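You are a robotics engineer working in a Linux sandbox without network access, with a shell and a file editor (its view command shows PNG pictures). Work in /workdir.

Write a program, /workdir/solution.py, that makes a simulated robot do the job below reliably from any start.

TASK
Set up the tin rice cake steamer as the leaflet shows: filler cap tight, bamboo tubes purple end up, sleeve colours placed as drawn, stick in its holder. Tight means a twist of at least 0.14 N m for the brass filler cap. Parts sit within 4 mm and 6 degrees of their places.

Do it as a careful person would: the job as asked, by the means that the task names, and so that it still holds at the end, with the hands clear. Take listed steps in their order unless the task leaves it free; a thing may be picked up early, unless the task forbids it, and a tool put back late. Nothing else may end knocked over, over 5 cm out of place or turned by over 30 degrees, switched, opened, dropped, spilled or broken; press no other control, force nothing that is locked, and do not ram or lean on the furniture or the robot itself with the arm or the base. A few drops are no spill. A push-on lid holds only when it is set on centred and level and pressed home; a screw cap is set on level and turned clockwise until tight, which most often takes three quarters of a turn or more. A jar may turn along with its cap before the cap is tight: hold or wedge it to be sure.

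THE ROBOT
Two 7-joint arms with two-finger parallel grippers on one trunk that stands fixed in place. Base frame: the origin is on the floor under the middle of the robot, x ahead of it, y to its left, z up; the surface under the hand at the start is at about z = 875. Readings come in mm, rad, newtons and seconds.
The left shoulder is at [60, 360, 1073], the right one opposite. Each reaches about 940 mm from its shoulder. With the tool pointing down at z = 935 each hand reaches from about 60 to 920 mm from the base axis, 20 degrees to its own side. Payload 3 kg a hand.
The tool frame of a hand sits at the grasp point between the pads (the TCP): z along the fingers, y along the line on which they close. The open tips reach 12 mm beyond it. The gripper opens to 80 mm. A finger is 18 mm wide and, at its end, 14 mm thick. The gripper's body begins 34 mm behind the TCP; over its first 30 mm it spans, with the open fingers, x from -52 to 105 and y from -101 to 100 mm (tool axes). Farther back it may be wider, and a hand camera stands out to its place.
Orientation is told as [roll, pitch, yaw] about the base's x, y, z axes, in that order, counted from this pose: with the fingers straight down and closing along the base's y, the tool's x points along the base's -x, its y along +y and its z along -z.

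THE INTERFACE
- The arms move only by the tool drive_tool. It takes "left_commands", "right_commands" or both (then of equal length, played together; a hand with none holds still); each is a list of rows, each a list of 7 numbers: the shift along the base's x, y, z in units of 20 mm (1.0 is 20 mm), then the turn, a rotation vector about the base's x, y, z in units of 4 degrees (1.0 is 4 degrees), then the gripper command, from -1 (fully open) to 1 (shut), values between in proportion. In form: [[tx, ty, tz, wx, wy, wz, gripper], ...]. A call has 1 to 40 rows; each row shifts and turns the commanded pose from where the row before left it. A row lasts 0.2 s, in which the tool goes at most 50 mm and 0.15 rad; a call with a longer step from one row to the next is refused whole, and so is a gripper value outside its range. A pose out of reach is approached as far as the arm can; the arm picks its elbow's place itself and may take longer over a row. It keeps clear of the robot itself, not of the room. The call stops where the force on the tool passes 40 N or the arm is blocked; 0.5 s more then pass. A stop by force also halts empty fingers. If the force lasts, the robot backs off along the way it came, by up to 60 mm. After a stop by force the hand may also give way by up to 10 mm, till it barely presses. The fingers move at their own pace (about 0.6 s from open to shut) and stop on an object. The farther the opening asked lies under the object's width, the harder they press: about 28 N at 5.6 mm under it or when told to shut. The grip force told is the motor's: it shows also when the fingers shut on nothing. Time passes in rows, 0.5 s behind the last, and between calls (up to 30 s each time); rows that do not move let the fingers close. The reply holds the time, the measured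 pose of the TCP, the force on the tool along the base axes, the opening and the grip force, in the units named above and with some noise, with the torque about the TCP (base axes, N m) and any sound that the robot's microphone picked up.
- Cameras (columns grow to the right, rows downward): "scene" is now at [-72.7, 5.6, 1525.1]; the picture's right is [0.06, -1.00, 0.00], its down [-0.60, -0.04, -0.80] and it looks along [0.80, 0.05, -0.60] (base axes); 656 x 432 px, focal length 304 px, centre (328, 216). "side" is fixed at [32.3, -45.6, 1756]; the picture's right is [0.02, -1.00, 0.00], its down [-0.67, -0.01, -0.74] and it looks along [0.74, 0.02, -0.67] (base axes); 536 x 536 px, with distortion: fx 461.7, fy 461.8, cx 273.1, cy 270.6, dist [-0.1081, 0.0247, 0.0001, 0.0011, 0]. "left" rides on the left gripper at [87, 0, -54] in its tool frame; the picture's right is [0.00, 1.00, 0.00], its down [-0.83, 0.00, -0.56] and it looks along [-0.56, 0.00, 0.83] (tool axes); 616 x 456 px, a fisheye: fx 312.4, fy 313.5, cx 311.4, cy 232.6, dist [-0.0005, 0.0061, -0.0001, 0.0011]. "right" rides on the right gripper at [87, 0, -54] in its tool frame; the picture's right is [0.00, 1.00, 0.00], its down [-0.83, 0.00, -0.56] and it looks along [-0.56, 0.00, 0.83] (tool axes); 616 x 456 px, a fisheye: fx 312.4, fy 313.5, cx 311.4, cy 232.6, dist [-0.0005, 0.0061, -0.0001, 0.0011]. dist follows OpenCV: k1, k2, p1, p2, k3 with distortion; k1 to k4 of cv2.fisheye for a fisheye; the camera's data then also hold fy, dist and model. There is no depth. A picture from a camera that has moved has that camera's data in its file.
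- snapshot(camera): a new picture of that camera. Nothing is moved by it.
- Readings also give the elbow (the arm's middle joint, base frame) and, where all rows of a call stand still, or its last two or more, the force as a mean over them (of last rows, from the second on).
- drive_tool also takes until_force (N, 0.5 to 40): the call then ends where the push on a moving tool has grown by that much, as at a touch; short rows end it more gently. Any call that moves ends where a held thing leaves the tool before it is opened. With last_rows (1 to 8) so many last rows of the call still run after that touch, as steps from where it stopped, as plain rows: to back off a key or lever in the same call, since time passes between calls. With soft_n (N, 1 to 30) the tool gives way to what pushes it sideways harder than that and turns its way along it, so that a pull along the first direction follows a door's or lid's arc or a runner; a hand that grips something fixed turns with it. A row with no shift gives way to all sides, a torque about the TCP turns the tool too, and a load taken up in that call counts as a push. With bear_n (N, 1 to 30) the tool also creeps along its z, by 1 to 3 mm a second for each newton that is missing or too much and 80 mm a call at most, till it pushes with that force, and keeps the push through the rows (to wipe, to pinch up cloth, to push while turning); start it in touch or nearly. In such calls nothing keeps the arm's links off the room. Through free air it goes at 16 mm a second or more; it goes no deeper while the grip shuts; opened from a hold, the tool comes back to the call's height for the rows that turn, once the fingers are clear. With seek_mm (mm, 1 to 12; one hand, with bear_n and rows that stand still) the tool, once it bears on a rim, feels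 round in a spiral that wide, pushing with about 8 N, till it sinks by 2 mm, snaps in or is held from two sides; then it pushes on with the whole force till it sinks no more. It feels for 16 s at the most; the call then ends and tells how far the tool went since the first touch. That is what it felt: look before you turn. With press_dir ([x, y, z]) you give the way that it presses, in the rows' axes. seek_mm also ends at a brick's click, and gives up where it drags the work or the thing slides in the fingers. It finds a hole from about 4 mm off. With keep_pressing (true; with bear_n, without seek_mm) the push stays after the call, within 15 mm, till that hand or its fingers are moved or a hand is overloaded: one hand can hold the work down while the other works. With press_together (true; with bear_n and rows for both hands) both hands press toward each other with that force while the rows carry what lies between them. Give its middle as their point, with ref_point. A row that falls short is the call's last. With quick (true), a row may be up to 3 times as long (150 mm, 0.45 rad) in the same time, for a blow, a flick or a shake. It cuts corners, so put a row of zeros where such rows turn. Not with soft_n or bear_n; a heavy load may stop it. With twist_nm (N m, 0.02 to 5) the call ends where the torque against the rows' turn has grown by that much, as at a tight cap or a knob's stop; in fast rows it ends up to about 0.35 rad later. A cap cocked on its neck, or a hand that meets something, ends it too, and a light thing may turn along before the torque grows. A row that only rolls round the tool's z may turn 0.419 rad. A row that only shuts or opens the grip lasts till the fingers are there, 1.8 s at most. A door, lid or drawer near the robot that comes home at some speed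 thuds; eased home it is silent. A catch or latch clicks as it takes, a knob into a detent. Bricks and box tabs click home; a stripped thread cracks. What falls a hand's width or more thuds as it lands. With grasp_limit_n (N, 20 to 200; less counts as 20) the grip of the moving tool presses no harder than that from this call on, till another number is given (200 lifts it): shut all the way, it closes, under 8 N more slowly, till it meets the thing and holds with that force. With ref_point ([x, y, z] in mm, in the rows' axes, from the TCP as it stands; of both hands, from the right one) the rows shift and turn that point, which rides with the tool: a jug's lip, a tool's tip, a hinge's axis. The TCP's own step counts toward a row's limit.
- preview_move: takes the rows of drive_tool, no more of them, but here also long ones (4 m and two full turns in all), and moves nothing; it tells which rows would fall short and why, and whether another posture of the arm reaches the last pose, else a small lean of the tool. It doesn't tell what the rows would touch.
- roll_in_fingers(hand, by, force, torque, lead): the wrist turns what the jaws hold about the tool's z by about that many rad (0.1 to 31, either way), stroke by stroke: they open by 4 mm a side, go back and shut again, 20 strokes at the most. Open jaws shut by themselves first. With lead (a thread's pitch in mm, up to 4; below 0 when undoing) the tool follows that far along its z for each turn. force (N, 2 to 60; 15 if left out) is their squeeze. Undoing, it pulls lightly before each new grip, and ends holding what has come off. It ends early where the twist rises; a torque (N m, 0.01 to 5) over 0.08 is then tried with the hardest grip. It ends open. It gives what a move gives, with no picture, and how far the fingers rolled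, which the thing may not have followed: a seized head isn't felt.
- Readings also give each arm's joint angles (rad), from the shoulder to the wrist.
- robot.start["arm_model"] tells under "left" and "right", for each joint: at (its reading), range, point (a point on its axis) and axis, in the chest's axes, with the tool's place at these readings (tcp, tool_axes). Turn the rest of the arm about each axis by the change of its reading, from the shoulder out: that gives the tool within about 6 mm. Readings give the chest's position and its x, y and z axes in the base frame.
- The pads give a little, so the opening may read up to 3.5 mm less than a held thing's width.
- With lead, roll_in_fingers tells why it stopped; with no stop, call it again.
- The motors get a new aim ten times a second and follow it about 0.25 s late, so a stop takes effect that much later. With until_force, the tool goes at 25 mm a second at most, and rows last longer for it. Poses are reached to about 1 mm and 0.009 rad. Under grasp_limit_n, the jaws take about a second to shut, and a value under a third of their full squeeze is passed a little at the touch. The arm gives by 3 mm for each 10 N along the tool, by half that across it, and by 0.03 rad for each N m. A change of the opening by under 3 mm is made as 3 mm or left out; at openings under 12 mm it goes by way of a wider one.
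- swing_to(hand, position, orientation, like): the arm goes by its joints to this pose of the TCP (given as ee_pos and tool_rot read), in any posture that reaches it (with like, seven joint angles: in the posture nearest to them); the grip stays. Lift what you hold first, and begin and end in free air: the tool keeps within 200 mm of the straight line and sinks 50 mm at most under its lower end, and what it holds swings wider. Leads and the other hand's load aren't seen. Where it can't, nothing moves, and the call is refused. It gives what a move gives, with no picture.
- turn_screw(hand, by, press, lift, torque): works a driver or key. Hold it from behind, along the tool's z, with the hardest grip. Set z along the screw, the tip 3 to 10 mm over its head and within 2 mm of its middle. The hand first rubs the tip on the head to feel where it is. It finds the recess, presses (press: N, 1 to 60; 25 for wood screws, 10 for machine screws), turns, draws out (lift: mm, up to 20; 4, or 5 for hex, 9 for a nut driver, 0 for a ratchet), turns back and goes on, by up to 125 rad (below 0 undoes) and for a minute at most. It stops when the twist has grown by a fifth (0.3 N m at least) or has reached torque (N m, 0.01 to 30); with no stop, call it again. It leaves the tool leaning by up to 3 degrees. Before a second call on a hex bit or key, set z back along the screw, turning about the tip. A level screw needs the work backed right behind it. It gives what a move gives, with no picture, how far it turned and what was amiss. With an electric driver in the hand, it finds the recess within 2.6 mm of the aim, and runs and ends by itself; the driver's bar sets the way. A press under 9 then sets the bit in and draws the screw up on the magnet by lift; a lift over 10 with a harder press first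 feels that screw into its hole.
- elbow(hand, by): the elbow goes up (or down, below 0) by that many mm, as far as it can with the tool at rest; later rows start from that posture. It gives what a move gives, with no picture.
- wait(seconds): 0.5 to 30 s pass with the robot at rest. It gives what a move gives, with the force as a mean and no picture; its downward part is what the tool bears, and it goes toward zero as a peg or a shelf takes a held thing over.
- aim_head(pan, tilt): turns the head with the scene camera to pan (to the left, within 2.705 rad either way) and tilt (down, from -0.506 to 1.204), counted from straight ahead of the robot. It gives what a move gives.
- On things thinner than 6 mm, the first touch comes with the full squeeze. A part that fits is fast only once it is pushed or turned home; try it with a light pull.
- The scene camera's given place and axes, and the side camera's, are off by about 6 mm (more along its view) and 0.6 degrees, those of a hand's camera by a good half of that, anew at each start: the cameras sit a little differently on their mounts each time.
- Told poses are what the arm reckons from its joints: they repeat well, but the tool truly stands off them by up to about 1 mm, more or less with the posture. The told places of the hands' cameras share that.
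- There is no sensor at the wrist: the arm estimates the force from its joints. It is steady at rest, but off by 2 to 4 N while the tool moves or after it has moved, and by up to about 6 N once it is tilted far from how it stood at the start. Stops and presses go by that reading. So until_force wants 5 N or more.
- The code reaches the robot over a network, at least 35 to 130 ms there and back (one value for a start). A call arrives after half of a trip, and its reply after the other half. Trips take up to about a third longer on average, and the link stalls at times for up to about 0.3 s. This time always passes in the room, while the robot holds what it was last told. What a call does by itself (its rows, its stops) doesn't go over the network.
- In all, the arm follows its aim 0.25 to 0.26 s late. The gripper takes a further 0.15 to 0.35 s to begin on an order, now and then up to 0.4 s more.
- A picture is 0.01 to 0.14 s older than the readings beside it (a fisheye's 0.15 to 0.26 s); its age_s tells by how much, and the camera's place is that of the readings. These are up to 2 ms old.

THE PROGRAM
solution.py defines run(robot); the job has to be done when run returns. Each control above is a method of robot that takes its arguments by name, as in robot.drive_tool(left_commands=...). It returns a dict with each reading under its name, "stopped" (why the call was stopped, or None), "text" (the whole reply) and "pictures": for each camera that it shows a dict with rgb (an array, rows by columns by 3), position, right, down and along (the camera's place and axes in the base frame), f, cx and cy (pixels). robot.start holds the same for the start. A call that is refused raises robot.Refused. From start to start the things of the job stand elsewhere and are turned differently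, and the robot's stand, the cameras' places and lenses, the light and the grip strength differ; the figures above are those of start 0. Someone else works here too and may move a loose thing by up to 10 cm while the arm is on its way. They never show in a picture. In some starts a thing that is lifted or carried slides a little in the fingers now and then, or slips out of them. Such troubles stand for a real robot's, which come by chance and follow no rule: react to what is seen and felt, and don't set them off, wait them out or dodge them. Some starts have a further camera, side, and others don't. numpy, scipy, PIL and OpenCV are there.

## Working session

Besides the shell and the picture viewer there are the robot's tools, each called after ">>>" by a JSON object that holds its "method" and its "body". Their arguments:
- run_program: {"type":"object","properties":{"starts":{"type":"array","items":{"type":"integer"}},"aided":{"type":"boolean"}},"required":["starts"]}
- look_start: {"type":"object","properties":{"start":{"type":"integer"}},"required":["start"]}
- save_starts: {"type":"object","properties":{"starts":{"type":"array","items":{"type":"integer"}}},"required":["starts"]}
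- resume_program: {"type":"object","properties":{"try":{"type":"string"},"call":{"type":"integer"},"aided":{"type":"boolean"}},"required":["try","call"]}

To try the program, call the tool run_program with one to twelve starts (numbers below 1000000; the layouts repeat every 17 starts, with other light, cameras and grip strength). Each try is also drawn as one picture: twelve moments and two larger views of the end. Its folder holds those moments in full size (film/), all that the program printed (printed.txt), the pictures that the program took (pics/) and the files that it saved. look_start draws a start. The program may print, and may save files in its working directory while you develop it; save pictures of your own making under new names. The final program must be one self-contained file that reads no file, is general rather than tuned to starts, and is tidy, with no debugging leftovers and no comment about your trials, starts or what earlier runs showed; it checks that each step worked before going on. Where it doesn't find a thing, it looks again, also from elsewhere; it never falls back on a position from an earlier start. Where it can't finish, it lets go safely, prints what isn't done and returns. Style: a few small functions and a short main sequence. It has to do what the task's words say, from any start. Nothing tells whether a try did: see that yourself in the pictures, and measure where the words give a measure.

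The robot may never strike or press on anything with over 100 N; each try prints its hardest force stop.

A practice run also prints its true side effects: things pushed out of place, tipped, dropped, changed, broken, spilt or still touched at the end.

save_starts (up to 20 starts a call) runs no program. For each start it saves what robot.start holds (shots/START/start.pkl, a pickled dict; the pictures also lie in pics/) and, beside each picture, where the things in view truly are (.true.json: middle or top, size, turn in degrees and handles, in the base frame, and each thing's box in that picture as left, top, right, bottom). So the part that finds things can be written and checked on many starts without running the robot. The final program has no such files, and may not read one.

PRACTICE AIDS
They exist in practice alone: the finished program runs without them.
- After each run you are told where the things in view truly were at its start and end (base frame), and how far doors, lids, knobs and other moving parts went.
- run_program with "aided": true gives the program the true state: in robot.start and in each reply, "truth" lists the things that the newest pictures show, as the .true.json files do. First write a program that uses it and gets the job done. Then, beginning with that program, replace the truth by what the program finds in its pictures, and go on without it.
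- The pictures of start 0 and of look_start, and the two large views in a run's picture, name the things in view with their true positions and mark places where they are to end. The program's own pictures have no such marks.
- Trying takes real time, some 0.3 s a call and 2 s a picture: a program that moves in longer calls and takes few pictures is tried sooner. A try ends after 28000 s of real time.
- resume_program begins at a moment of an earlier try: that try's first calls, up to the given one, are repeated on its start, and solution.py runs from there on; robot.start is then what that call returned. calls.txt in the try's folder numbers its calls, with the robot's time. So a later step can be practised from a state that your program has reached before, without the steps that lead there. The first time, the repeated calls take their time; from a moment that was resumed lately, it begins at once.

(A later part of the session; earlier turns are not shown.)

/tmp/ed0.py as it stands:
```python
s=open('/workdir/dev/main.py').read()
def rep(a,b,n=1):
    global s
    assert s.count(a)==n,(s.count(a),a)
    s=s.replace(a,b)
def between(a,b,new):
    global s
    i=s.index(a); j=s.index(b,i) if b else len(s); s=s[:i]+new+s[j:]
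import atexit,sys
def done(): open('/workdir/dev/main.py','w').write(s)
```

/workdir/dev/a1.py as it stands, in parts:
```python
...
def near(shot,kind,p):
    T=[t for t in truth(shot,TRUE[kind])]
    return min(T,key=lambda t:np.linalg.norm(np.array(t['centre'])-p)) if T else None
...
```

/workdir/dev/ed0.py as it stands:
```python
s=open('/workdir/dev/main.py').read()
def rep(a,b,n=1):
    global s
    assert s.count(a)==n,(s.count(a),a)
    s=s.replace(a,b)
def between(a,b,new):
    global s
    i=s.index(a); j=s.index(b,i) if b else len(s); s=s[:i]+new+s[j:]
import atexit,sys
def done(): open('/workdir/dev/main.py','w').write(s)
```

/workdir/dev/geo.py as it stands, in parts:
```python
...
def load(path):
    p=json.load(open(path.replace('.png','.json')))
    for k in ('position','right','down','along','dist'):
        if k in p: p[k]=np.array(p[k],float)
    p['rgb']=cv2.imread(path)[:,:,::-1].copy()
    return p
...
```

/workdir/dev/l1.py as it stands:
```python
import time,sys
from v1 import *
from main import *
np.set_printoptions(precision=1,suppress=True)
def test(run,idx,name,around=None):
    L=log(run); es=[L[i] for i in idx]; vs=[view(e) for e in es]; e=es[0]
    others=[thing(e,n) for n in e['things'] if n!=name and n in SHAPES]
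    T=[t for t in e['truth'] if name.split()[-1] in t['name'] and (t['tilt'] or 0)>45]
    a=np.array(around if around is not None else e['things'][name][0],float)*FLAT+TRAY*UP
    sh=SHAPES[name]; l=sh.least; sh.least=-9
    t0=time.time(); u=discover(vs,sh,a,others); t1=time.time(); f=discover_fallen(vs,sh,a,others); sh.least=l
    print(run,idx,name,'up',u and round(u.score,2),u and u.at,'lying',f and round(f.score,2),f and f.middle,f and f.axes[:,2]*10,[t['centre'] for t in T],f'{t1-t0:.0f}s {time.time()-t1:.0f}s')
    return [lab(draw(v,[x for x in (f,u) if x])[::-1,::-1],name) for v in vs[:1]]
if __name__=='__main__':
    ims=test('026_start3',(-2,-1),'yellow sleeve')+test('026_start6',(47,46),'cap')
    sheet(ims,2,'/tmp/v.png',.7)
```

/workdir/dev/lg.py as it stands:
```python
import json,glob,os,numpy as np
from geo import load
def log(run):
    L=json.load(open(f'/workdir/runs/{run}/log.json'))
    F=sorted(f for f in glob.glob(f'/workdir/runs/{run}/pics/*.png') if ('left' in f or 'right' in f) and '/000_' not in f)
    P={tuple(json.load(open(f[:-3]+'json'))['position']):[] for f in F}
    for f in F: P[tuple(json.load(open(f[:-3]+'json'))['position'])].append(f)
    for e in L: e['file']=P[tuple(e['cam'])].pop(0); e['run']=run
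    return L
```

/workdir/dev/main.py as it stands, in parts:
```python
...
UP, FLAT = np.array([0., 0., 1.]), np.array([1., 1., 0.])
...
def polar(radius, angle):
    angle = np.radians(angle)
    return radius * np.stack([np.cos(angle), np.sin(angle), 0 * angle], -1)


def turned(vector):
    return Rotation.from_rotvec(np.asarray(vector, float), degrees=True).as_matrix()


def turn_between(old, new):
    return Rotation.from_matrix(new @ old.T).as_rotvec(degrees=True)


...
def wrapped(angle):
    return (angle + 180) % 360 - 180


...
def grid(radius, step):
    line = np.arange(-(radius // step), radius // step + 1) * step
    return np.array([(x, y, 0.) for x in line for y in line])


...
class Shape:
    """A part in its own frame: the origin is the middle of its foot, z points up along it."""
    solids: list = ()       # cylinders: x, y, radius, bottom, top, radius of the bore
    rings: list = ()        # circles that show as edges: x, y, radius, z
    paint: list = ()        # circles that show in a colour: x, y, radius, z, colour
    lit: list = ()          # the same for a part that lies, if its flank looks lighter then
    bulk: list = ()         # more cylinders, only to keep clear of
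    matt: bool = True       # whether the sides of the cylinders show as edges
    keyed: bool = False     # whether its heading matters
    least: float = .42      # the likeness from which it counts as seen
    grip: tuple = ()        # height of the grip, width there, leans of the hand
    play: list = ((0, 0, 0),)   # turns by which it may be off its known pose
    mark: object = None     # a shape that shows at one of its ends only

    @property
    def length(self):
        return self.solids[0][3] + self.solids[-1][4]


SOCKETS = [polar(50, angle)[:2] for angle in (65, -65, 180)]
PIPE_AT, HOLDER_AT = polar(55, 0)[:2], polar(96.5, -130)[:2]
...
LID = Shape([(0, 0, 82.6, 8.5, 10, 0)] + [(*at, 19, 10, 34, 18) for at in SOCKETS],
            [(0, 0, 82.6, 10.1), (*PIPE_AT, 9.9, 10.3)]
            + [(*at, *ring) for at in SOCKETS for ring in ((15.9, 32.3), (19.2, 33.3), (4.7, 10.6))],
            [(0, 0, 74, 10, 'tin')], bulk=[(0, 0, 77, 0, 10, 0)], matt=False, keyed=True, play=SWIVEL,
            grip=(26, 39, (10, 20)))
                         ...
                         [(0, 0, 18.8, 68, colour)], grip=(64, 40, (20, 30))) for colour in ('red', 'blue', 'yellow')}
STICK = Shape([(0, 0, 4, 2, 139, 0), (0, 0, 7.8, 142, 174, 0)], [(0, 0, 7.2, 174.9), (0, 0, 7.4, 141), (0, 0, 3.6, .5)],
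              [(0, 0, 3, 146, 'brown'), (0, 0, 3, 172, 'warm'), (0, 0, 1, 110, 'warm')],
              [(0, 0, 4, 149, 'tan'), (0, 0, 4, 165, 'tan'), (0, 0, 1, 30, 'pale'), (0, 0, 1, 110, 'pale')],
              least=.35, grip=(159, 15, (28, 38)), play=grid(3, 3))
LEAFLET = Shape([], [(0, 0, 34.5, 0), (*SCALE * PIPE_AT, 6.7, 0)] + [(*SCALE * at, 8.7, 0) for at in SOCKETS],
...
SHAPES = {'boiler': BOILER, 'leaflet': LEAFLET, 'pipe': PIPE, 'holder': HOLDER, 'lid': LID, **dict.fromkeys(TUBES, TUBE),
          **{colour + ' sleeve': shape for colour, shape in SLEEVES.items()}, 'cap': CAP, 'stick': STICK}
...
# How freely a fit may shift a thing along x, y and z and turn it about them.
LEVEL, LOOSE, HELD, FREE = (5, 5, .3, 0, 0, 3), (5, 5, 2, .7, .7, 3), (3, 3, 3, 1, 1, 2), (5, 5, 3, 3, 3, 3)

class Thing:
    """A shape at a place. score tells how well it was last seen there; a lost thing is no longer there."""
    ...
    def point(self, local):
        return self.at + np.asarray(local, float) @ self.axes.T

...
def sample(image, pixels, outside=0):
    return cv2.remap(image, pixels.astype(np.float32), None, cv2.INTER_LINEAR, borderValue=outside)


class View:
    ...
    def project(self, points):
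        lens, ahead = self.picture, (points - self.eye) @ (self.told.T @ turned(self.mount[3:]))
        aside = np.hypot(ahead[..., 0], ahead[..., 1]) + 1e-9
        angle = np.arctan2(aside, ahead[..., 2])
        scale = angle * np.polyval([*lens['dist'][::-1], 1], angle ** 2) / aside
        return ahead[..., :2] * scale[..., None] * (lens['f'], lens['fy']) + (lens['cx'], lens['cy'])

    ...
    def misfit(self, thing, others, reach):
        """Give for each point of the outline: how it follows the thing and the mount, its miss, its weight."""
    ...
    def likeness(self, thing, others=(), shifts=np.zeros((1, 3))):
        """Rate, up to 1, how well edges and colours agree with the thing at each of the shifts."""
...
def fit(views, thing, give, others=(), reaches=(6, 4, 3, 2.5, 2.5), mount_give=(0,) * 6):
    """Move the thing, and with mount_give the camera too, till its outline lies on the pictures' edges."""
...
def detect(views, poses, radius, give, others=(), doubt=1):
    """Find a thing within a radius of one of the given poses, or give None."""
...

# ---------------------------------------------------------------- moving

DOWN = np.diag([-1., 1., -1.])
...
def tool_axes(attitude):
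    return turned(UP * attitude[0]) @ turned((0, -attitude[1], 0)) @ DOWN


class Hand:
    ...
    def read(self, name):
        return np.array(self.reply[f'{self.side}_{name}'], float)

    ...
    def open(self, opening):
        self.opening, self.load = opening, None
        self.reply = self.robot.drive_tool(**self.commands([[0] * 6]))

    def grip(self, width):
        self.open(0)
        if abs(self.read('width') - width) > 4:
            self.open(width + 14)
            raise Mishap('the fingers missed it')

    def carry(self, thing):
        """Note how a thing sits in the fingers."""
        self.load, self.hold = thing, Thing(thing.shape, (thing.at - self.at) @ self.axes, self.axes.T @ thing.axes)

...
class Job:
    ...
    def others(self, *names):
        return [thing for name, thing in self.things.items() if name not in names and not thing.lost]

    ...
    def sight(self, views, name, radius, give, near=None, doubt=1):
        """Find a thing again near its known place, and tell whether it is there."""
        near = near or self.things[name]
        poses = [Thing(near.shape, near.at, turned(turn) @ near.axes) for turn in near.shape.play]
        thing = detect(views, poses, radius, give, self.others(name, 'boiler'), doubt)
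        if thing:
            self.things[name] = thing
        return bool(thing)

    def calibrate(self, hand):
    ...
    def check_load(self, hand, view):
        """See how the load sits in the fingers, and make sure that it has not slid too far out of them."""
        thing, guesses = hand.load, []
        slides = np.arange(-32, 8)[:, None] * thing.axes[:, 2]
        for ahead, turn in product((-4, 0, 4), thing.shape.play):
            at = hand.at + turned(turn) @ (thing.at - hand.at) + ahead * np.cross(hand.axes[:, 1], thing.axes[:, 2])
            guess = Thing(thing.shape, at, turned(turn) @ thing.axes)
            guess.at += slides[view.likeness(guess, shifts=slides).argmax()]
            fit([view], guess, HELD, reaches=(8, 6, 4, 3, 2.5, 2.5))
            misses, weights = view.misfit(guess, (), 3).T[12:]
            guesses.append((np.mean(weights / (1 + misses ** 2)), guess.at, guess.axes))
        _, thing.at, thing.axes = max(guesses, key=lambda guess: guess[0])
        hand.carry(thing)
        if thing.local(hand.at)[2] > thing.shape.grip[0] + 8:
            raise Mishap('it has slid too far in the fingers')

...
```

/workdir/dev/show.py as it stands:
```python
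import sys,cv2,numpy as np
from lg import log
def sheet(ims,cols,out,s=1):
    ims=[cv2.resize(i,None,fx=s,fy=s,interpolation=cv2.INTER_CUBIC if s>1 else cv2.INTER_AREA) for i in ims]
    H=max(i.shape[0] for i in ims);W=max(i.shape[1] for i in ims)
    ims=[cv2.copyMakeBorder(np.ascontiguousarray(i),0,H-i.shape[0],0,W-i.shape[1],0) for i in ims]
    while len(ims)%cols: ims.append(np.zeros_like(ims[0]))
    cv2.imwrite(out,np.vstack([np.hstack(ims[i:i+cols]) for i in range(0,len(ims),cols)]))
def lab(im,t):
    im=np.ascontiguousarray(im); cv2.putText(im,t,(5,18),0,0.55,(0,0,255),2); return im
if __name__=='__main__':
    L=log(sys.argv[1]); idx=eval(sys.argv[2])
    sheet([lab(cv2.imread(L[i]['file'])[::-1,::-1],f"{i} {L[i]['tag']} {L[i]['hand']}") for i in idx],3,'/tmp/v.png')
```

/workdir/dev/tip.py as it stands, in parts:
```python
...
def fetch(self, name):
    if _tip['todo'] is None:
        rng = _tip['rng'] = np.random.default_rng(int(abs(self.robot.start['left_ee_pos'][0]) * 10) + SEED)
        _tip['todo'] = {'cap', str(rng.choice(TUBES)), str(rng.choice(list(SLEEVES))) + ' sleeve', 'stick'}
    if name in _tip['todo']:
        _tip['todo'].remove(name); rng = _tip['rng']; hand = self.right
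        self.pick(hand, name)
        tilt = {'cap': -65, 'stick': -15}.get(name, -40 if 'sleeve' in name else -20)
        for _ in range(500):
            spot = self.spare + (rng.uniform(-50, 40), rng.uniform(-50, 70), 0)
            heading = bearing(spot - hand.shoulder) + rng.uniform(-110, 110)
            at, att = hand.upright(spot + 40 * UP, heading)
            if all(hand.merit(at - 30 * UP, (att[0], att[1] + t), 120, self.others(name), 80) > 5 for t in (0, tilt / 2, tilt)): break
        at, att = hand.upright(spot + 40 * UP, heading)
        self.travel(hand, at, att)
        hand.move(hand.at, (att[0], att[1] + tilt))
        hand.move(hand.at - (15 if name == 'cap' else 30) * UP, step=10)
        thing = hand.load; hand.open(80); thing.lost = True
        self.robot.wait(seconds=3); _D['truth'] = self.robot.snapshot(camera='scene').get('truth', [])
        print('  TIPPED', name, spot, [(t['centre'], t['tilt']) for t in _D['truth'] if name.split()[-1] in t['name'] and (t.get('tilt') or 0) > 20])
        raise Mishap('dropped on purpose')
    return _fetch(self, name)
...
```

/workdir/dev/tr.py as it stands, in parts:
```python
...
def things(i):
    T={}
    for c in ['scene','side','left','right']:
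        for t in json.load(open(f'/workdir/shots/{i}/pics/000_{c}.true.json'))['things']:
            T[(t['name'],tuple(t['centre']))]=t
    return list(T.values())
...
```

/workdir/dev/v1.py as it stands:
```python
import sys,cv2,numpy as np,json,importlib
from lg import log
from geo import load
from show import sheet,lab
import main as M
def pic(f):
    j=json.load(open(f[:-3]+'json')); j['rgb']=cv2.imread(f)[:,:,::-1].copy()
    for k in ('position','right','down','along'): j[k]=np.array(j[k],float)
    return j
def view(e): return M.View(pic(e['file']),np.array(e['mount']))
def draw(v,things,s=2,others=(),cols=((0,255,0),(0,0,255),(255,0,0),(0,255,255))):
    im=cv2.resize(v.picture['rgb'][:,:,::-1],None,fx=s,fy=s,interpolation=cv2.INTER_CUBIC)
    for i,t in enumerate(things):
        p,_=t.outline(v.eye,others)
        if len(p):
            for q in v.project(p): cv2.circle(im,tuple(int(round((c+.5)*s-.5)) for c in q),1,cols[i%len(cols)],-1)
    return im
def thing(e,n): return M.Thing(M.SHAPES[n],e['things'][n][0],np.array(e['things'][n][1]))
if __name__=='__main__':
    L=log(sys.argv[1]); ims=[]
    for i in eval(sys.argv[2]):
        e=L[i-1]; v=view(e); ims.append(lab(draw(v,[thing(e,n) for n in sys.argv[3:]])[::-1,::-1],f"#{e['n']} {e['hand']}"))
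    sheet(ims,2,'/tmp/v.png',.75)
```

```bash
cd /workdir; dev/sum 034 3;  dev/ex 034_start33 "STEP put on the lid" 16 170; dev/ex 034_start33 "STEP tighten" 8 170
```

```text
== 034_start19 lidtries 1 inserts 25 torque 0.37 0.25 
      1 The steamer is set up.
== 034_start21 lidtries 1 inserts 25 torque 0.20 0.50 
      1 The steamer is set up.
== 034_start25 lidtries 3 inserts 27 torque 0.22 0.33 
      1 put in the stick: the right arm did not get through
      1 While putting it back: it came down on something
      1 While looking closely: the left hand cannot look there
== 034_start27 lidtries 1 inserts 29 torque 0.00 0.01 0.20 0.27 
      1 put in the left tube: it slipped out of the fingers
      1 put in the stick: it does not go in
      1 While putting it back: it came down on something
== 034_start28 lidtries 4 inserts 32 torque 0.02 0.17 0.34 
      1 put on the lid: it slipped out of the fingers
      1 put in the stick: it does not go in
      1 While putting it back: it came down on something
== 034_start30 lidtries 1 inserts 25 torque -0.02 0.42 0.64 
      1 The steamer is set up.
== 034_start31 lidtries 1 inserts 29 torque 0.00 0.02 0.51 0.38 
      1 The steamer is set up.
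== 034_start32 lidtries 1 inserts 29 torque 0.33 0.25 
      1 put in the stick: it does not go in
      1 put in the stick: it has slid too far in the fingers
      1 While putting it back: it came down on something
== 034_start33 lidtries 11 inserts 37 torque 0.36 0.44 
      2 put on the lid: it does not go in
      2 tighten the cap: the holder is not where it was
      1 The steamer is set up.
== 034_start35 lidtries 4 inserts 30 torque 0.52 0.42 
      1 put in the right tube: it slipped out of the fingers
      1 The steamer is set up.
STEP put on the lid 83.3 cpu 28
   SEE boiler #14 left r14 0.72 by measure_boiler [703.8 235.9 875. ] d[-2.6  0.2  0. ] tilt 0.0 ERR [ 0.8 -0.1  0. ] tt 0 dyaw -0.3 0.2s
   CHOOSE left [649.6 -40.7 907. ] [-54.8  10. ] room 18.7 stretch 598
   SEE lid #17 left r14 0.76 by pick [690.2 -11.6 881.5] d[-0.3  0.3  0.5] tilt 0.1 ERR [0.2 0.4 0.5] tt 0 dyaw 0.1 0.1s
   LOAD lid #18 left 0.57 tcp in thing [  0.8 -51.3  26. ] tilt 0.3 w 38.8 ERR [-0.3  0.9  0.4] tt 0 dyaw -0.5
   CHOOSE left [652.7 232.2 999.1] [-86.8  10.3] room 35.3 stretch 535
   LOAD lid #19 left 0.47 tcp in thing [  2.7 -50.9  25.9] tilt 0.5 w 38.8 ERR [1.1 2.2 1.5] tt 0 dyaw 3.6
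   STOP left insert [ 653.   235.4 1019.6] to [652.8 233.8 989.7] [-90.7  10.6] F [ 0.3  0.4 -0.5] w 38.8 stopped in row 8 (left hand): the force on th 
   LOAD lid #20 left 0.53 tcp in thing [  0.1 -50.6  26.5] tilt 0.1 w 38.8 ERR [1.  1.3 1.2] tt 1 dyaw 3.3
   STOP left insert [ 655.7  235.  1019.6] to [655.  236.1 990.6] [-90.3  10.5] F [-2.1  0.9  0.9] w 38.8 stopped in row 8 (left hand): the force on th 
   LOAD lid #21 left 0.46 tcp in thing [  1.1 -49.4  26.4] tilt 0.7 w 38.8 ERR [0.4 2.  2. ] tt 1 dyaw 2.7
   STOP left insert [ 652.5  235.  1022.2] to [652.8 235.2 990.7] [-90.4  11.4] F [-0.5  0.2  0.3] w 38.8 stopped in row 7 (left hand): the force on th 
   LOAD lid #22 left 0.47 tcp in thing [  1.8 -50.2  26. ] tilt 0.5 w 38.8 ERR [1.5 2.6 1.6] tt 2 dyaw 2.2
   STOP left insert [ 654.8  235.1 1020.1] to [653.7 235.  990.1] [-89.2  11.1] F [-0.4  0.1  1.2] w 38.8 stopped in row 8 (left hand): the force on th 
   LOAD lid #23 left 0.49 tcp in thing [  1.1 -50.8  25.4] tilt 0.9 w 38.8 ERR [0.8 2.1 0.7] tt 1 dyaw 2.6
   STOP left insert [ 653.4  232.7 1019.1] to [652.9 232.9 989.2] [-89.6  10.2] F [-0.5 -0.2  0.4] w 38.8 stopped in row 8 (left hand): the force on th 
STEP tighten the cap 399.9 cpu 41
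   SEE holder #50 right r8 0.37 LOW by hold_boiler [644.7 159.1 959. ] d[-0.1  1.3  0. ] tilt 0.0  0.0s
tighten the cap: the holder is not where it was
   SEE holder #53 right r8 0.41 LOW by hold_boiler [643.7 159.2 959. ] d[-1.6  1.4  0. ] tilt 0.0  0.0s
tighten the cap: the holder is not where it was
   SEE holder #56 right r8 0.45 by hold_boiler [643.6 156.8 959. ] d[-1.7 -0.9 -0. ] tilt 0.0  0.0s
   SHORT right tighten [640.1 152.7 946.7] to [641.2 153.6 945. ] [53. 45.] F [ 1.6 -0.6 -1.8] w 35.6  [0.419, 0.681, 0.361, 1.789, 0.138, -0.059, -0.452]
   SEE lid #57 left r8 0.71 by tighten [704.2 234.4 973.4] d[ 0.6 -0.2  0.4] tilt 0.0 ERR [1.2 0.4 0.4] tt 0 dyaw 0.4 0.1s
```

```bash
cd /workdir
cat > dev/h4.py <<'E'
from l1 import *
ims=[]
for run,i in (('034_start25',86),('034_start27',90),('034_start32',87),('034_start28',94)):
    L=log(run); e=L[i-1]; v=view(e); th=thing(e,'stick')
    ims.append(lab(cv2.resize(draw(v,[th],3)[::-1,::-1][:, 724:1124],None,fx=.8,fy=.8,interpolation=cv2.INTER_AREA),f'{run} {i}'))
sheet(ims,4,'/tmp/v.png',1)
E
dev/py dev/h4.py
```

```text
(no output)
```

View /tmp/v.png

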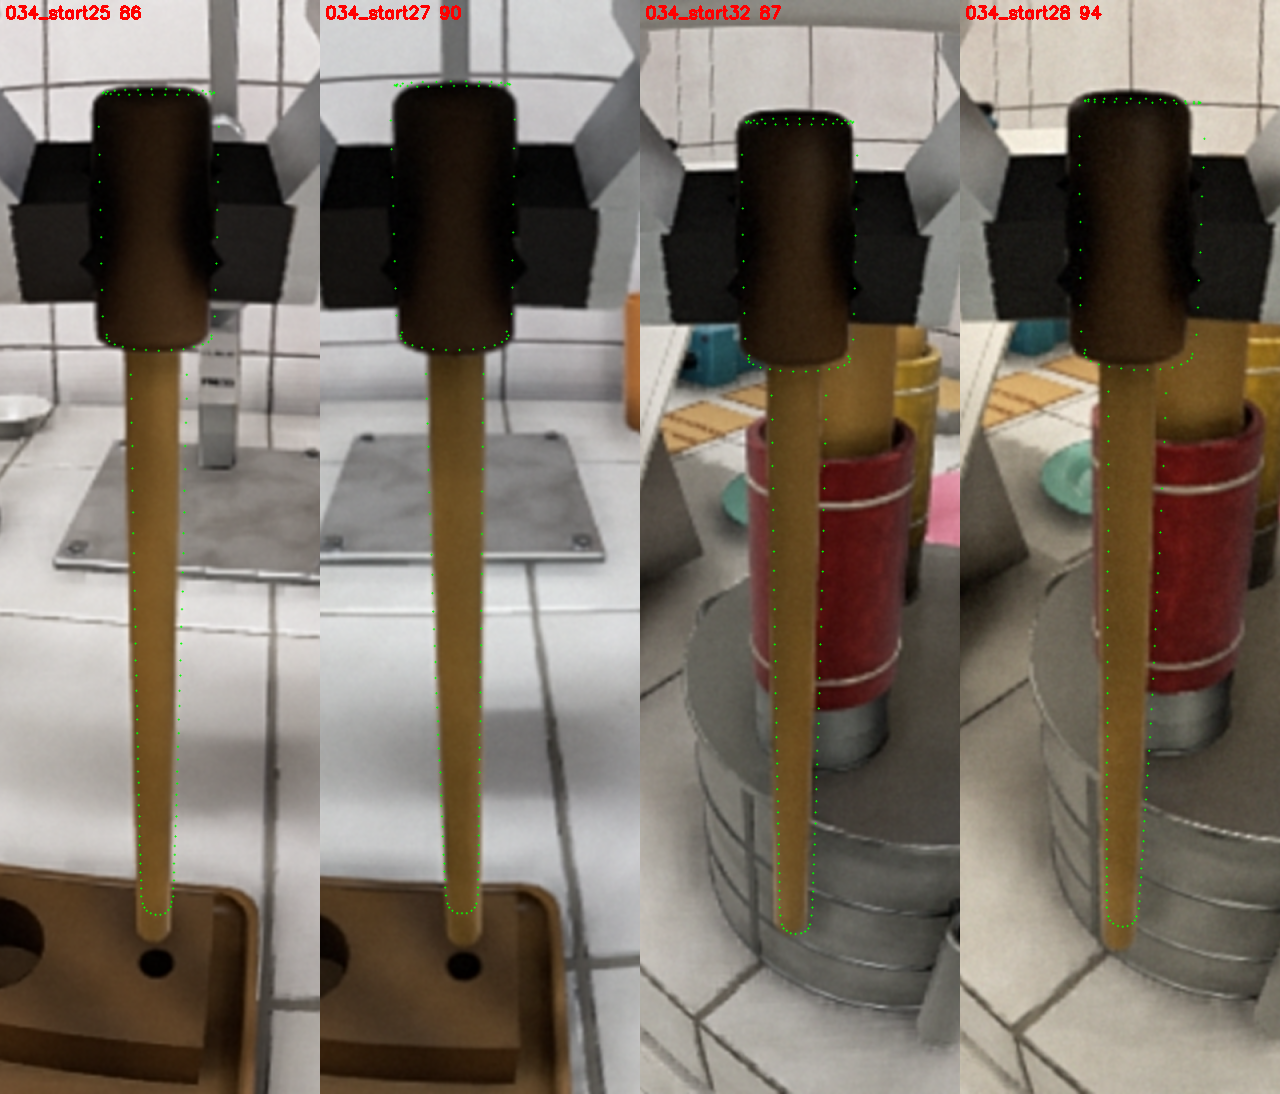

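```bash
cd /workdir; cat > dev/hd.py <<'E'
# in-hand data set: every look with a load, with the truth
from v1 import *
from main import *
import glob,os,pickle
HALF={'lid':17,'cap':16,'tube':75,'sleeve':35,'stick':87.5}
def build():
    D=[]
    for d in sorted(glob.glob('/workdir/runs/02[5-9]_*')+glob.glob('/workdir/runs/03*')):
        run=os.path.basename(d)
        if not os.path.exists(d+'/log.json'): continue
        L=log(run); 
        for i,e in enumerate(L):
            c=e['caller'][-1]
            if c not in('pick','insert') or not e['truth']: continue
            tcp=np.array(e['tcp'])
            # the load = known part whose grip point is at the TCP
            for n in e['things']:
                if n not in SHAPES or not SHAPES[n].grip: continue
                t=thing(e,n); g=t.point((*SOCKETS[2],26)) if n=='lid' else t.point(UP*t.shape.grip[0])
                if norm(g-tcp)<16 and not t.lying:
                    k=n.split()[-1]; T=[x for x in e['truth'] if k in x['name']]
                    if not T: continue
                    mid=t.point(UP*HALF[k]); T=min(T,key=lambda x:norm(mid-x['centre']))
                    if norm(mid-T['centre'])>45: continue
                    D.append(dict(run=run,n=e['n'],caller=c,name=n,kind=k,e={x:e[x] for x in('file','mount','tcp','att','hand')},prior=e['things'][n],truth=T,before=L[i-1]['truth'],prev=L[i-1]['caller'][-1]))
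    pickle.dump(D,open('/workdir/dev/hd.pkl','wb'))
if __name__=='__main__':
    build(); D=pickle.load(open('/workdir/dev/hd.pkl','rb')); np.set_printoptions(precision=1,suppress=True)
    from collections import Counter; print(Counter((d['kind'],d['caller']) for d in D))
    last=None
    for d in D:
        R=turned(UP*d['e']['att'][0]); rel=(np.array(d['truth']['centre'])-d['e']['tcp'])@R
        g=SHAPES[d['name']].grip[0]-HALF[d['kind']]; rel[2]+=g
        if d['kind']=='lid': rel[1]=abs(rel[1])-50
        yaw=wrapped((d['truth']['yaw'] or 0)-d['e']['att'][0])
        if d['caller']=='pick':
            first=(rel,yaw)
            if abs(rel[0])>3 or abs(rel[2])>2.5 or d['truth']['tilt']>1: print(d['run'],d['n'],d['kind'],'lift',rel,d['truth']['tilt'],round(yaw))
        elif last and last[0]['caller']=='pick' and (norm(rel-last[1])>2.6 or abs(d['truth']['tilt']-last[0]['truth']['tilt'])>1 or abs(wrapped(yaw-last[2]))>1.6):
            print(d['run'],d['n'],d['kind'],'carry',rel-last[1],last[0]['truth']['tilt'],d['truth']['tilt'],round(wrapped(yaw-last[2]),1),'lean',round(d['e']['att'][1]-last[0]['e']['att'][1],1))
        last=(d,rel,yaw)
E
dev/py dev/hd.py | cut -c1-110
```

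```text
Counter({('tube', 'pick'): 199, ('sleeve', 'pick'): 177, ('tube', 'insert'): 99, ('sleeve', 'insert'): 85, ('c
025_start5 28 cap carry [-0.1 -0.1 -2.7] 0 0 -1.1 lean 0.2
025_start5 78 sleeve carry [ 4.8  0.9 -0.6] 0 2 11.5 lean -0.0
025_start5 86 sleeve lift [-0.3 -0.2 -7.9] 0 -39
025_start5 91 sleeve carry [ 1.1 -0.7 -0. ] 1 1 -3.9 lean 0.1
026_start0 26 cap carry [1.2 2.6 0.4] 0 0 -0.2 lean 0.0
026_start0 76 stick carry [-0.8  0.4  2.8] 0 0 -0.2 lean -0.3
026_start13 30 cap carry [ 0.2  0.7 -2.5] 0 0 3.6 lean 0.1
026_start13 97 stick lift [-0.7 -0.8  0.3] 2 -87
026_start4 68 sleeve lift [-0.1 -0.2 -5.8] 0 -66
031_start12 154 sleeve carry [0.5 0.3 2.4] 0 0 -4.8 lean -0.1
031_start12 172 sleeve lift [-0.6 -0.1  0.8] 180 109
031_start3 115 sleeve lift [-0.8 -0.2 -0.4] 180 93
032_start12 78 sleeve lift [-0.4 -0.5 -3.1] 0 -34
032_start12 85 stick carry [-5.8  1.  -0.5] 0 6 -0.1 lean -6.0
032_start13 42 tube lift [ -0.9   1.3 -29.5] 0 -33
032_start3 62 sleeve lift [-0.9 -0.4 -0.1] 2 2
032_start6 80 sleeve lift [  0.5  -1.5 -17.6] 2 -45
032_start6 92 stick carry [-6.8  1.5 -1. ] 0 6 0.0 lean -6.1
032_start9 92 stick carry [-7.4  0.7  1.2] 0 6 -0.1 lean -6.2
033_start3 115 sleeve lift [-0.4  0.1 -0.2] 179 91
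034_start19 87 stick carry [-6.9  0.9  0.8] 0 6 -0.7 lean -5.8
034_start21 85 stick carry [-5.1 -0.5 -0.1] 0 4 0.3 lean -4.5
034_start25 87 stick carry [-8.5 -0.4  0. ] 0 7 -0.1 lean -7.0
034_start27 91 stick carry [-8.5 -0.4  1. ] 0 6 -0.4 lean -6.3
034_start28 94 stick carry [-5.6  0.8  0.9] 0 3 -0.3 lean -3.6
034_start30 85 stick carry [-5.3 -0.3  0.8] 0 4 0.0 lean -4.4
034_start31 85 stick carry [-7.6  0.4  0.4] 0 6 -0.0 lean -6.1
034_start32 96 stick lift [ 9.6  0.8 -8.7] 2 -88
034_start33 111 stick carry [-7.8  0.5  1.2] 0 6 -0.3 lean -6.1
034_start35 94 stick carry [-3.3 -1.   0.5] 0 3 0.0 lean -3.4
```

```bash
cd /workdir; cat > dev/h5.py <<'E'
from hd import *
np.set_printoptions(precision=2,suppress=True,linewidth=170)
D=pickle.load(open('/workdir/dev/hd.pkl','rb'))
S=[]
for d in D:
    if d['kind']!='stick': continue
    if d['caller']=='pick': att0=d['e']['att']; ok=d['truth']['tilt']==0; first=d['n']
    if not ok or d['n']>first+1: continue
    axes=tool_axes(d['e']['att'])@tool_axes(att0).T
    d['true']=Thing(STICK,np.array(d['truth']['centre'])-87.5*axes[:,2],axes); d['view']=view(d['e']); S.append(d)
if __name__=='__main__':
    print(len(S))
    from scipy.optimize import minimize
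    def shape(p): return replace(STICK,solids=[(0,0,p[0],2,139,0),(0,0,p[1],142,174,0)],rings=[(0,0,p[2],p[3]),(0,0,p[4],p[5]),(0,0,p[6],p[7])])
    def score(p):
        out=[]
        for d in S[::2]:
            t=Thing(shape(p),d['true'].at,d['true'].axes); fit([d['view']],t,(1.5,1.5,1.5,.3,.3,0),reaches=(6,4,2.5))
            m,w=d['view'].misfit(t,(),3).T[12:]; out.append(np.mean(w/(1+m**2)))
        return np.mean(out)
    p=np.array([4,7.8,7.2,174.9,7.4,141,3.6,.5]); best=score(p); print(best)
    for step in (.5,.25):
        for k in range(8):
            for sgn in (1,-1):
                while True:
                    q=p.copy(); q[k]+=sgn*step*(1 if k in(3,5,7) else .5); s=score(q)
                    if s>best+.001: p,best=q,s
                    else: break
        print(p,best)
E
dev/py dev/h5.py
```

```text
48
0.6531006001077877
[  4.     8.05   6.45 175.9    7.4  141.     3.85   0.5 ] 0.6859408489579009
[  4.     8.05   6.45 175.9    7.4  141.     3.98   1.  ] 0.6905337371886399
```

```bash
cd /workdir; cat > dev/h6.py <<'E'
from h5 import *
def mk(k): return replace(STICK,solids=[(0,0,4,2,139,0),(0,0,8,142,174,0)],rings=[(0,0,6.5,175.7),(0,0,7.4,141)]+[(0,0,3.9,.8)]*k)
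for k in (1,4):
    R=[]
    for d in S:
        v=d['view']; tcp=np.array(d['e']['tcp']); A=tool_axes(d['e']['att']); row=[]
        for tilt in range(-6,7):
            Q=turned(A[:,1]*tilt); t=Thing(mk(k),tcp+Q@(d['true'].at-tcp),Q@d['true'].axes)
            fit([v],t,(2,2,2,.15,.15,0),reaches=(6,4,2.5,2.5))
            m,w=v.misfit(t,(),3).T[12:]; row.append(np.mean(w/(1+m**2)))
        R.append(row)
    R=np.array(R); print(k,R.mean(0)); print(R.argmax(1)-6)
E
dev/py dev/h6.py
```

```text
1 [0.61 0.62 0.63 0.63 0.63 0.63 0.65 0.6  0.57 0.55 0.55 0.5  0.46]
[ 0  0  0  0  0  0 -4 -4  0 -3 -6 -2  0  0 -6 -4 -5  0  4  0  0 -5  0  0  0 -4 -1 -4 -4  0 -1  0  0  0 -2  0  0 -4  0  0  0 -1  0 -4 -6  0  0  0]
4 [0.54 0.55 0.56 0.56 0.57 0.61 0.65 0.56 0.51 0.52 0.54 0.47 0.39]
[ 0  0  0  0  0  0  0  0  0 -1  4  0  0 -1  0  0  0  0  0  0  0  0  0  0  1  0 -1 -1  0  0  0  0  0  0  0  0  0 -4  0  0  0 -1  0 -3  4  0  0 -1]
```

```bash
cd /workdir; cat > /tmp/e.py <<'E'
exec(open('/workdir/dev/ed0.py').read())
rep("    lit: list = ()          # the same","    foot: list = ()         # more circles, which give weight to the foot of a long part in the hand\n    lit: list = ()          # the same")
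rep("    paint: list = ()        # circles that show in a colour: x, y, radius, z, colour\n    foot: list = ()         # more circles, which give weight to the foot of a long part in the hand\n    lit: list = ()          # the same for a part that lies, if its flank looks lighter then\n",
"    paint: list = ()        # circles that show in a colour: x, y, radius, z, colour\n    lit: list = ()          # the same for a part that lies, if its flank looks lighter then\n    foot: list = ()         # more rings, which give weight to the foot of a long part in the hand\n")
rep("(0, 0, 7.8, 142, 174, 0)], [(0, 0, 7.2, 174.9), (0, 0, 7.4, 141), (0, 0, 3.6, .5)]","(0, 0, 8, 142, 174, 0)], [(0, 0, 6.8, 175.4), (0, 0, 7.4, 141), (0, 0, 3.9, .8)]")
rep("              least=.35, grip","              [(0, 0, 3.9, .8)] * 3, least=.35, grip")
rep("(3, 3, 3, 1, 1, 2)","(3, 3, 3, 1, 1, 0)")
rep('''        poses = [Thing(near.shape, near.at, turned(turn) @ near.axes) for turn in near.shape.play]
        thing = detect(views, poses, radius, give, self.others(name, 'boiler'), doubt)
        if thing:
            self.things[name] = thing
        return bool(thing)
''','''        poses = [Thing(near.shape, near.at, turned(turn) @ near.axes) for turn in near.shape.play]
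        found = list(filter(None, (detect(views, [pose], radius, give, self.others(name, 'boiler'), doubt) for pose in poses)))
        if found:
            self.things[name] = max(found, key=lambda thing: thing.score - .02 * norm(turn_between(near.axes, thing.axes)))
        return bool(found)
''')
between('''        thing, guesses = hand.load, []
''','''        hand.carry(thing)
        if thing.local''','''        thing = hand.load
        thing.at, thing.axes = refind_held(view, thing, hand.at, hand.axes[:, 1])
''')
rep('''# ---------------------------------------------------------------- moving
''','''def refind_held(view, thing, pinch, across):
    """Give the pose of a thing that may have slid or swung about the point where it is pinched."""
    shape, guesses = replace(thing.shape, rings=[*thing.shape.rings, *thing.shape.foot]), []
    slides = np.arange(-32, 8)[:, None] * thing.axes[:, 2]
    for ahead, turn in product((-4, 0, 4), np.unique(np.multiply(shape.play, FLAT), axis=0)):
        at = pinch + turned(turn) @ (thing.at - pinch) + ahead * np.cross(across, thing.axes[:, 2])
        guess = Thing(shape, at, turned(turn) @ thing.axes)
        guess.at += slides[view.likeness(guess, shifts=slides).argmax()]
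        fit([view], guess, HELD, reaches=(8, 6, 4, 3, 2.5, 2.5))
        misses, weights = view.misfit(guess, (), 3).T[12:]
        guesses.append((np.mean(weights / (1 + misses ** 2)) - .003 * norm(guess.at - thing.at), guess.at, guess.axes))
    return max(guesses, key=lambda guess: guess[0])[1:]


# ---------------------------------------------------------------- moving
''')
done()
E
dev/py /tmp/e.py; cat > dev/h7.py <<'E'
from h5 import *
np.set_printoptions(precision=1)
rng=np.random.default_rng(0)
for err in ((0,0,0),(0,3.4,0),(0,-3.4,0),(3.5,0,0)):
    out=[]
    for d in S:
        v=d['view']; tcp=np.array(d['e']['tcp']); A=tool_axes(d['e']['att']); H=turned(UP*d['e']['att'][0]); Q=turned(H@err)
        t=Thing(STICK,tcp+Q@(d['true'].at-tcp),Q@d['true'].axes)
        at,axes=refind_held(v,t,tcp,A[:,1]); out.append((at-d['true'].at)@H)
    out=np.array(out); print(err,'mean',out.mean(0),'sd',out.std(0),'n>3',(norm(out[:,:2],axis=1)>3).sum(),np.sort(norm(out[:,:2],axis=1))[-6:])
E
dev/py dev/h7.py
```

```text
(0, 0, 0) mean [ 1.   0.4 -0.1] sd [0.8 1.  0.4] n>3 0 [2.5 2.6 2.6 2.7 2.9 2.9]
(0, 3.4, 0) mean [-0.3  0.4 -0.1] sd [3.8 1.  0.3] n>3 7 [ 8.8 10.  10.  10.2 10.5 11. ]
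(0, -3.4, 0) mean [2.1 0.4 0. ] sd [3.8 1.  0.6] n>3 4 [ 2.8  2.8  8.  15.6 16.3 16.7]
(3.5, 0, 0) mean [ 0.8  0.3 -0.1] sd [1.9 1.  0.4] n>3 2 [ 2.6  2.6  2.8  3.   3.2 10.9]
```

```bash
cd /workdir; cat > dev/h8.py <<'E'
from h5 import *
np.set_printoptions(precision=1)
def colouring(self,thing,paint):
    s=1
    for x,y,r,z,c in paint:
        s*=min(1,.2+sample(self.masks[c],self.project(thing.point((x,y,z)+polar(r,np.arange(0,360,30))))[None],255).mean()/200)
    return s
def guesses(view,thing,pinch,across,k,turns):
    shape,out=replace(thing.shape,rings=[*thing.shape.rings,*thing.shape.foot[:1]*k]),[]
    slides=np.arange(-32,8)[:,None]*thing.axes[:,2]
    for ahead,turn in product((-4,0,4),turns):
        at=pinch+turned(turn)@(thing.at-pinch)+ahead*np.cross(across,thing.axes[:,2])
        g=Thing(shape,at,turned(turn)@thing.axes); g.at+=slides[view.likeness(g,shifts=slides).argmax()]
        fit([view],g,HELD,reaches=(8,6,4,3,2.5,2.5)); m,w=view.misfit(g,(),3).T[12:]
        out.append((np.mean(w/(1+m**2)),colouring(view,g,[(0,0,1,5,'warm'),(0,0,1,-5,'tin')]),norm(g.at-thing.at),g.at))
    return out
for k in (3,):
  for err in ((0,0,0),(0,3.4,0),(0,-3.4,0),(3.5,0,0)):
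    G=[]
    for d in S:
        tcp=np.array(d['e']['tcp']); A=tool_axes(d['e']['att']); H=turned(UP*d['e']['att'][0]); Q=turned(H@err)
        G.append(guesses(d['view'],Thing(STICK,tcp+Q@(d['true'].at-tcp),Q@d['true'].axes),tcp,A[:,1],k,grid(3,3)))
    for name,key in (('p3',lambda g:g[0]-.003*g[2]),('p1',lambda g:g[0]-.001*g[2]),('col',lambda g:g[0]*g[1]-.002*g[2]),('col.2',lambda g:g[0]+.2*g[1]-.003*g[2])):
        e=np.array([norm((max(g,key=key)[3]-d['true'].at)[:2]) for g,d in zip(G,S)]); ins=np.array([d['caller']=='insert' for d in S])
        print(k,err,name,'pick',(e[~ins]>3.5).sum(),'insert',(e[ins]>3.5).sum(),'of',ins.sum(),'best possible',sum(min(norm((x[3]-d['true'].at)[:2]) for x in g)>3.5 for g,d in zip(G,S)))
E
dev/py dev/h8.py
```

```text
3 (0, 0, 0) p3 pick 0 insert 0 of 23 best possible 0
3 (0, 0, 0) p1 pick 1 insert 0 of 23 best possible 0
3 (0, 0, 0) col pick 0 insert 2 of 23 best possible 0
3 (0, 0, 0) col.2 pick 0 insert 0 of 23 best possible 0
3 (0, 3.4, 0) p3 pick 6 insert 0 of 23 best possible 0
3 (0, 3.4, 0) p1 pick 5 insert 0 of 23 best possible 0
3 (0, 3.4, 0) col pick 16 insert 3 of 23 best possible 0
3 (0, 3.4, 0) col.2 pick 5 insert 0 of 23 best possible 0
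3 (0, -3.4, 0) p3 pick 2 insert 2 of 23 best possible 0
3 (0, -3.4, 0) p1 pick 2 insert 2 of 23 best possible 0
3 (0, -3.4, 0) col pick 5 insert 5 of 23 best possible 0
3 (0, -3.4, 0) col.2 pick 2 insert 1 of 23 best possible 0
3 (3.5, 0, 0) p3 pick 1 insert 0 of 23 best possible 0
3 (3.5, 0, 0) p1 pick 2 insert 0 of 23 best possible 0
3 (3.5, 0, 0) col pick 0 insert 3 of 23 best possible 0
3 (3.5, 0, 0) col.2 pick 1 insert 0 of 23 best possible 0
```

```bash
cd /workdir; cat > dev/h9.py <<'E'
from hd import *
import main
np.set_printoptions(precision=1,suppress=True,linewidth=170)
D=pickle.load(open('/workdir/dev/hd.pkl','rb'))
kinds=sys.argv[1:]; R={}
for d in D:
    if d['kind'] not in kinds or (d['kind']!='lid' and d['run']<'032' and d['run'][:3]!='025'): continue
    tcp=np.array(d['e']['tcp']); A=tool_axes(d['e']['att']); sh=SHAPES[d['name']]
    if d['caller']=='pick': t=Thing(sh,d['prior'][0],np.array(d['prior'][1])); first=d['n']; hold0=Thing(sh,(t.at-tcp)@A,A.T@t.axes)
    elif d['n']!=first+1: continue
    else: t=Thing(sh,tcp+A@hold.at,A@hold.axes)
    t.at,t.axes=refind_held(view(d['e']),t,tcp,A[:,1]); hold=Thing(sh,(t.at-tcp)@A,A.T@t.axes)
    H=turned(UP*d['e']['att'][0]); T=d['truth']
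    for tag,x in (('fit',t),('prior',Thing(sh,tcp+A@hold0.at,A@hold0.axes))):
        if d['kind']=='lid':
            true=Thing(LID,np.array(T['centre'])-17*UP,turned(UP*(T['yaw']+90)))
            e=np.r_[(x.point((*PIPE_AT,0))-true.point((*PIPE_AT,0)))@H,wrapped(x.heading-true.heading),x.tilt]
        else: e=np.r_[(x.point(UP*HALF[d['kind']])-T['centre'])@H,x.tilt-T['tilt']%180]
        R.setdefault((d['kind'],d['caller'],tag),[]).append(e)
for k,e in R.items(): e=np.array(e); print(k,len(e),'mean',e.mean(0),'sd',e.std(0),'max',abs(e).max(0))
E
dev/py dev/h9.py lid cap tube sleeve
```

```text
('lid', 'pick', 'fit') 46 mean [-0.7 -0.   0.6  0.1  0.3] sd [0.9 0.8 0.5 0.3 0.2] max [2.8 1.5 1.6 0.6 0.6]
('lid', 'pick', 'prior') 46 mean [-0.4  0.   0.8  0.1  0.2] sd [0.8 0.6 0.5 0.3 0.1] max [2.3 1.4 2.  0.6 0.4]
('lid', 'insert', 'fit') 44 mean [-0.8 -0.2  0.7 -0.   0.4] sd [1.  0.7 0.6 0.3 0.3] max [3.4 2.2 1.8 1.1 1.3]
('lid', 'insert', 'prior') 44 mean [-0.2 -0.   0.6 -0.   0.2] sd [1.  0.7 0.5 0.3 0.1] max [3.  1.7 1.9 1.1 0.4]
('cap', 'pick', 'fit') 45 mean [-1.1 -0.   0.3  0.2] sd [0.8 0.8 0.3 0.3] max [2.6 1.7 1.1 0.8]
('cap', 'pick', 'prior') 45 mean [-0.7 -0.2  0.2  0.1] sd [0.9 0.7 0.6 0.3] max [2.5 2.  2.2 1. ]
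('cap', 'insert', 'fit') 22 mean [-0.8 -0.1  0.3  0.4] sd [1.  0.6 0.4 0.5] max [3.  1.1 1.1 1.1]
('cap', 'insert', 'prior') 22 mean [-0.7  0.   0.   0.1] sd [0.6 0.5 0.9 0.3] max [2.  1.1 3.  0.7]
('tube', 'pick', 'fit') 131 mean [ 0.3 -0.2  0.3  0.3] sd [0.9 0.7 0.4 0.3] max [2.3 2.1 1.4 1.4]
('tube', 'pick', 'prior') 131 mean [-0.   0.1  0.6  0. ] sd [1.  0.6 2.6 0.4] max [ 2.4  1.7 29.5  1. ]
('tube', 'insert', 'fit') 64 mean [ 0.3 -0.2  0.3  0.1] sd [0.6 0.7 0.3 0.4] max [2.1 1.6 1.  0.9]
('tube', 'insert', 'prior') 64 mean [-0.  -0.   0.2  0. ] sd [0.8 0.7 0.5 0.4] max [2.  2.1 1.3 1. ]
('sleeve', 'pick', 'fit') 121 mean [-0.3 -0.1  0.1 -1.4] sd [ 0.8  0.7  0.4 16.2] max [  1.8   1.6   1.3 178.4]
('sleeve', 'pick', 'prior') 121 mean [-0.1 -0.1  0.5 -1.7] sd [ 0.8  0.8  1.8 16.2] max [  2.1   2.   17.6 178.7]
('sleeve', 'insert', 'fit') 59 mean [-0.5 -0.2  0.2 -3. ] sd [ 0.7  0.6  0.3 23. ] max [  2.    1.9   1.  178. ]
('sleeve', 'insert', 'prior') 59 mean [-0.4  0.1  0.3 -3.3] sd [ 0.9  0.8  0.9 23. ] max [  3.7   2.1   4.  178.7]
```

```bash
cd /workdir; cat > dev/marg.py <<'E'
import re,sys,glob,collections,numpy as np
R=collections.defaultdict(list)
for f in sum((glob.glob(f'/workdir/runs/{r}_*/out.txt') for r in sys.argv[1:]),[]):
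    best={}
    for l in open(f):
        if 'TIPPED' in l or 'came down' in l: break
        m=re.match(r'\s+SEE (\w+) #(\d+) (\w+) r(\d+) (-?[\d.]+)( LOW)? by (\S+)',l)
        if m:
            k=(m[1],m[7],m[4],m[2],l.split('] d')[0][-22:] if m[1] in('tube','sleeve') else ''); best[k]=max(best.get(k,-1),float(m[5]))
    for k,v in best.items(): R[k[:3]].append(v)
for k,v in sorted(R.items()): v=np.sort(v); print(*k,len(v),v[:5],np.median(v))
E
dev/py dev/marg.py 034 032
```

```text
boiler measure_boiler 14 19 [0.72 0.73 0.74 0.74 0.74] 0.76
boiler search 3 16 [0.65 0.66 0.67 0.67 0.68] 0.7
cap in_place 10 32 [0.65 0.66 0.67 0.68 0.68] 0.69
cap pick 14 34 [0.53 0.54 0.54 0.55 0.56] 0.59
cap refresh 8 35 [0.71 0.72 0.72 0.72 0.72] 0.74
cap search 300 18 [0.56 0.57 0.57 0.58 0.58] 0.66
holder hold_boiler 8 18 [0.37 0.41 0.45 0.5  0.51] 0.565
holder insert 8 36 [0.55 0.6  0.6  0.62 0.63] 0.68
leaflet read_leaflet 20 16 [0.84 0.84 0.85 0.85 0.85] 0.86
leaflet search 300 16 [0.47 0.52 0.61 0.68 0.75] 0.76
lid in_place 10 16 [0.57 0.57 0.58 0.59 0.59] 0.6
lid insert 8 48 [0.51 0.51 0.54 0.55 0.59] 0.645
lid inspect 12 85 [0.22 0.23 0.23 0.23 0.23] 0.49
lid pick 14 19 [0.72 0.73 0.73 0.73 0.74] 0.76
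lid refresh 8 18 [0.56 0.56 0.57 0.58 0.59] 0.61
lid search 3 29 [0.22 0.23 0.23 0.24 0.24] 0.6
lid tighten 8 16 [0.7  0.7  0.7  0.71 0.71] 0.73
pipe insert 8 16 [0.85 0.86 0.86 0.86 0.87] 0.87
rim inspect 12 91 [0.59 0.6  0.6  0.6  0.6 ] 0.63
rim search 300 158 [0.3  0.3  0.31 0.31 0.31] 0.37
sleeve in_place 10 48 [0.38 0.38 0.39 0.39 0.4 ] 0.51
sleeve pick 14 99 [0.01 0.68 0.68 0.69 0.69] 0.74
sleeve refresh 8 363 [0.01 0.07 0.6  0.61 0.61] 0.71
sleeve search 300 52 [0.62 0.64 0.65 0.66 0.66] 0.74
stick in_place 10 10 [0.68 0.68 0.69 0.69 0.7 ] 0.7
stick pick 14 17 [0.42 0.75 0.75 0.76 0.76] 0.77
stick refresh 8 156 [0.64 0.64 0.65 0.65 0.66] 0.71
stick search 300 16 [0.46 0.46 0.47 0.47 0.48] 0.48
tube in_place 10 48 [0.53 0.55 0.56 0.57 0.59] 0.65
tube insert 8 48 [0.68 0.7  0.7  0.7  0.71] 0.75
tube pick 14 99 [0.55 0.55 0.57 0.57 0.58] 0.68
tube refresh 8 213 [0.75 0.76 0.77 0.77 0.77] 0.81
tube search 300 50 [0.55 0.55 0.58 0.61 0.61] 0.65
```

```bash
cd /workdir; grep -h SOUND runs/*/out.txt | cut -c1-150 | sort | uniq -c | sort -rn | head -5; head -c 600 runs/034_start30/calls.txt; ls runs/034_start30 | head; grep -h TORQUE runs/03*/out.txt | awk '{print $2}' | sort -n | tail -8 | tr '\n' ' '; sed -n '/STEP tighten/,/STEP put/p' runs/034_start30/out.txt | cut -c1-200
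```

```text
1 1.4 s drive_tool
2 4.0 s drive_tool
3 4.7 s drive_tool
4 4.8 s snapshot
5 6.6 s drive_tool
6 7.4 s drive_tool
7 7.4 s snapshot
8 17.6 s drive_tool
9 20.0 s drive_tool
10 20.7 s drive_tool
11 20.8 s snapshot
12 22.6 s drive_tool
13 23.4 s drive_tool
14 23.4 s snapshot
15 44.1 s drive_tool
16 44.9 s drive_tool
17 44.9 s snapshot
18 47.8 s drive_tool
19 48.6 s drive_tool
20 48.6 s snapshot
21 51.5 s drive_tool
22 52.2 s drive_tool
23 52.3 s snapshot
24 54.8 s drive_tool
25 55.5 s drive_tool
26 55.6 s snapshot
27 59.7 s drive_tool
28 63.9 s drive_tool
29 64.6 s drive_tool
30 64.7 s snapshot
31 6calls.txt
film
film.png
log.json
out.txt
pics
printed.txt
solution.py
0.51 0.52 0.52 0.56 0.57 0.57 0.59 0.64 STEP tighten the cap 208.6 cpu 33
   SEE holder #30 right r8 0.55 by hold_boiler [593.4 137.4 959. ] d[-1.4 -0.   0. ] tilt 0.0  0.0s
   SEE lid #31 left r8 0.72 by tighten [657.4 210.2 973.1] d[-0.2 -0.5  0.1] tilt 0.0 ERR [-0.6  0.2  0.1] tt 0 dyaw -0.2 0.1s
   STOP left tighten [ 712.8  209.7 1016.6] to [ 712.4  209.1 1015.4] [26.5 12.1] F [ 0.7 -0.5  0.5] w 30.7 stopped in row 5 (left hand): the torque grew 
   TORQUE -0.02 [12.5 12.1]
   STOP left tighten [ 712.7  208.3 1015.7] to [ 712.4  209.1 1015.4] [-22.1  11.9] F [ 3.6 -1.7  0.6] w 30.4 stopped in row 12 (left hand): the torque gre 
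   TORQUE 0.42 [-36.1  11.9]
   TORQUE 0.64 [41. 12.]
   SHORT right tighten [ 553.3   92.8 1000.5] to [ 553.9   91.4 1001.6] [49.5 44.9] F [-0.6  0.  -0.6] w 35.6  [0.321, 0.325, 0.44, 2.224, 0.072, -0.154, -0.253]
   SEE rim #32 left r12 0.61 by inspect [657.1 210.2 972.8] d[-0.3  0.1 -0.2] tilt 0.0  0.3s
   SEE cap #32 left r10 0.71 by in_place [711.9 207.9 983.5] d[-0.2 -0.4 -0.5] tilt 0.1 ERR [-1.2 -0.1 -0.5] tt 0 0.0s
STEP put in the left tube 381.6 cpu 35
```

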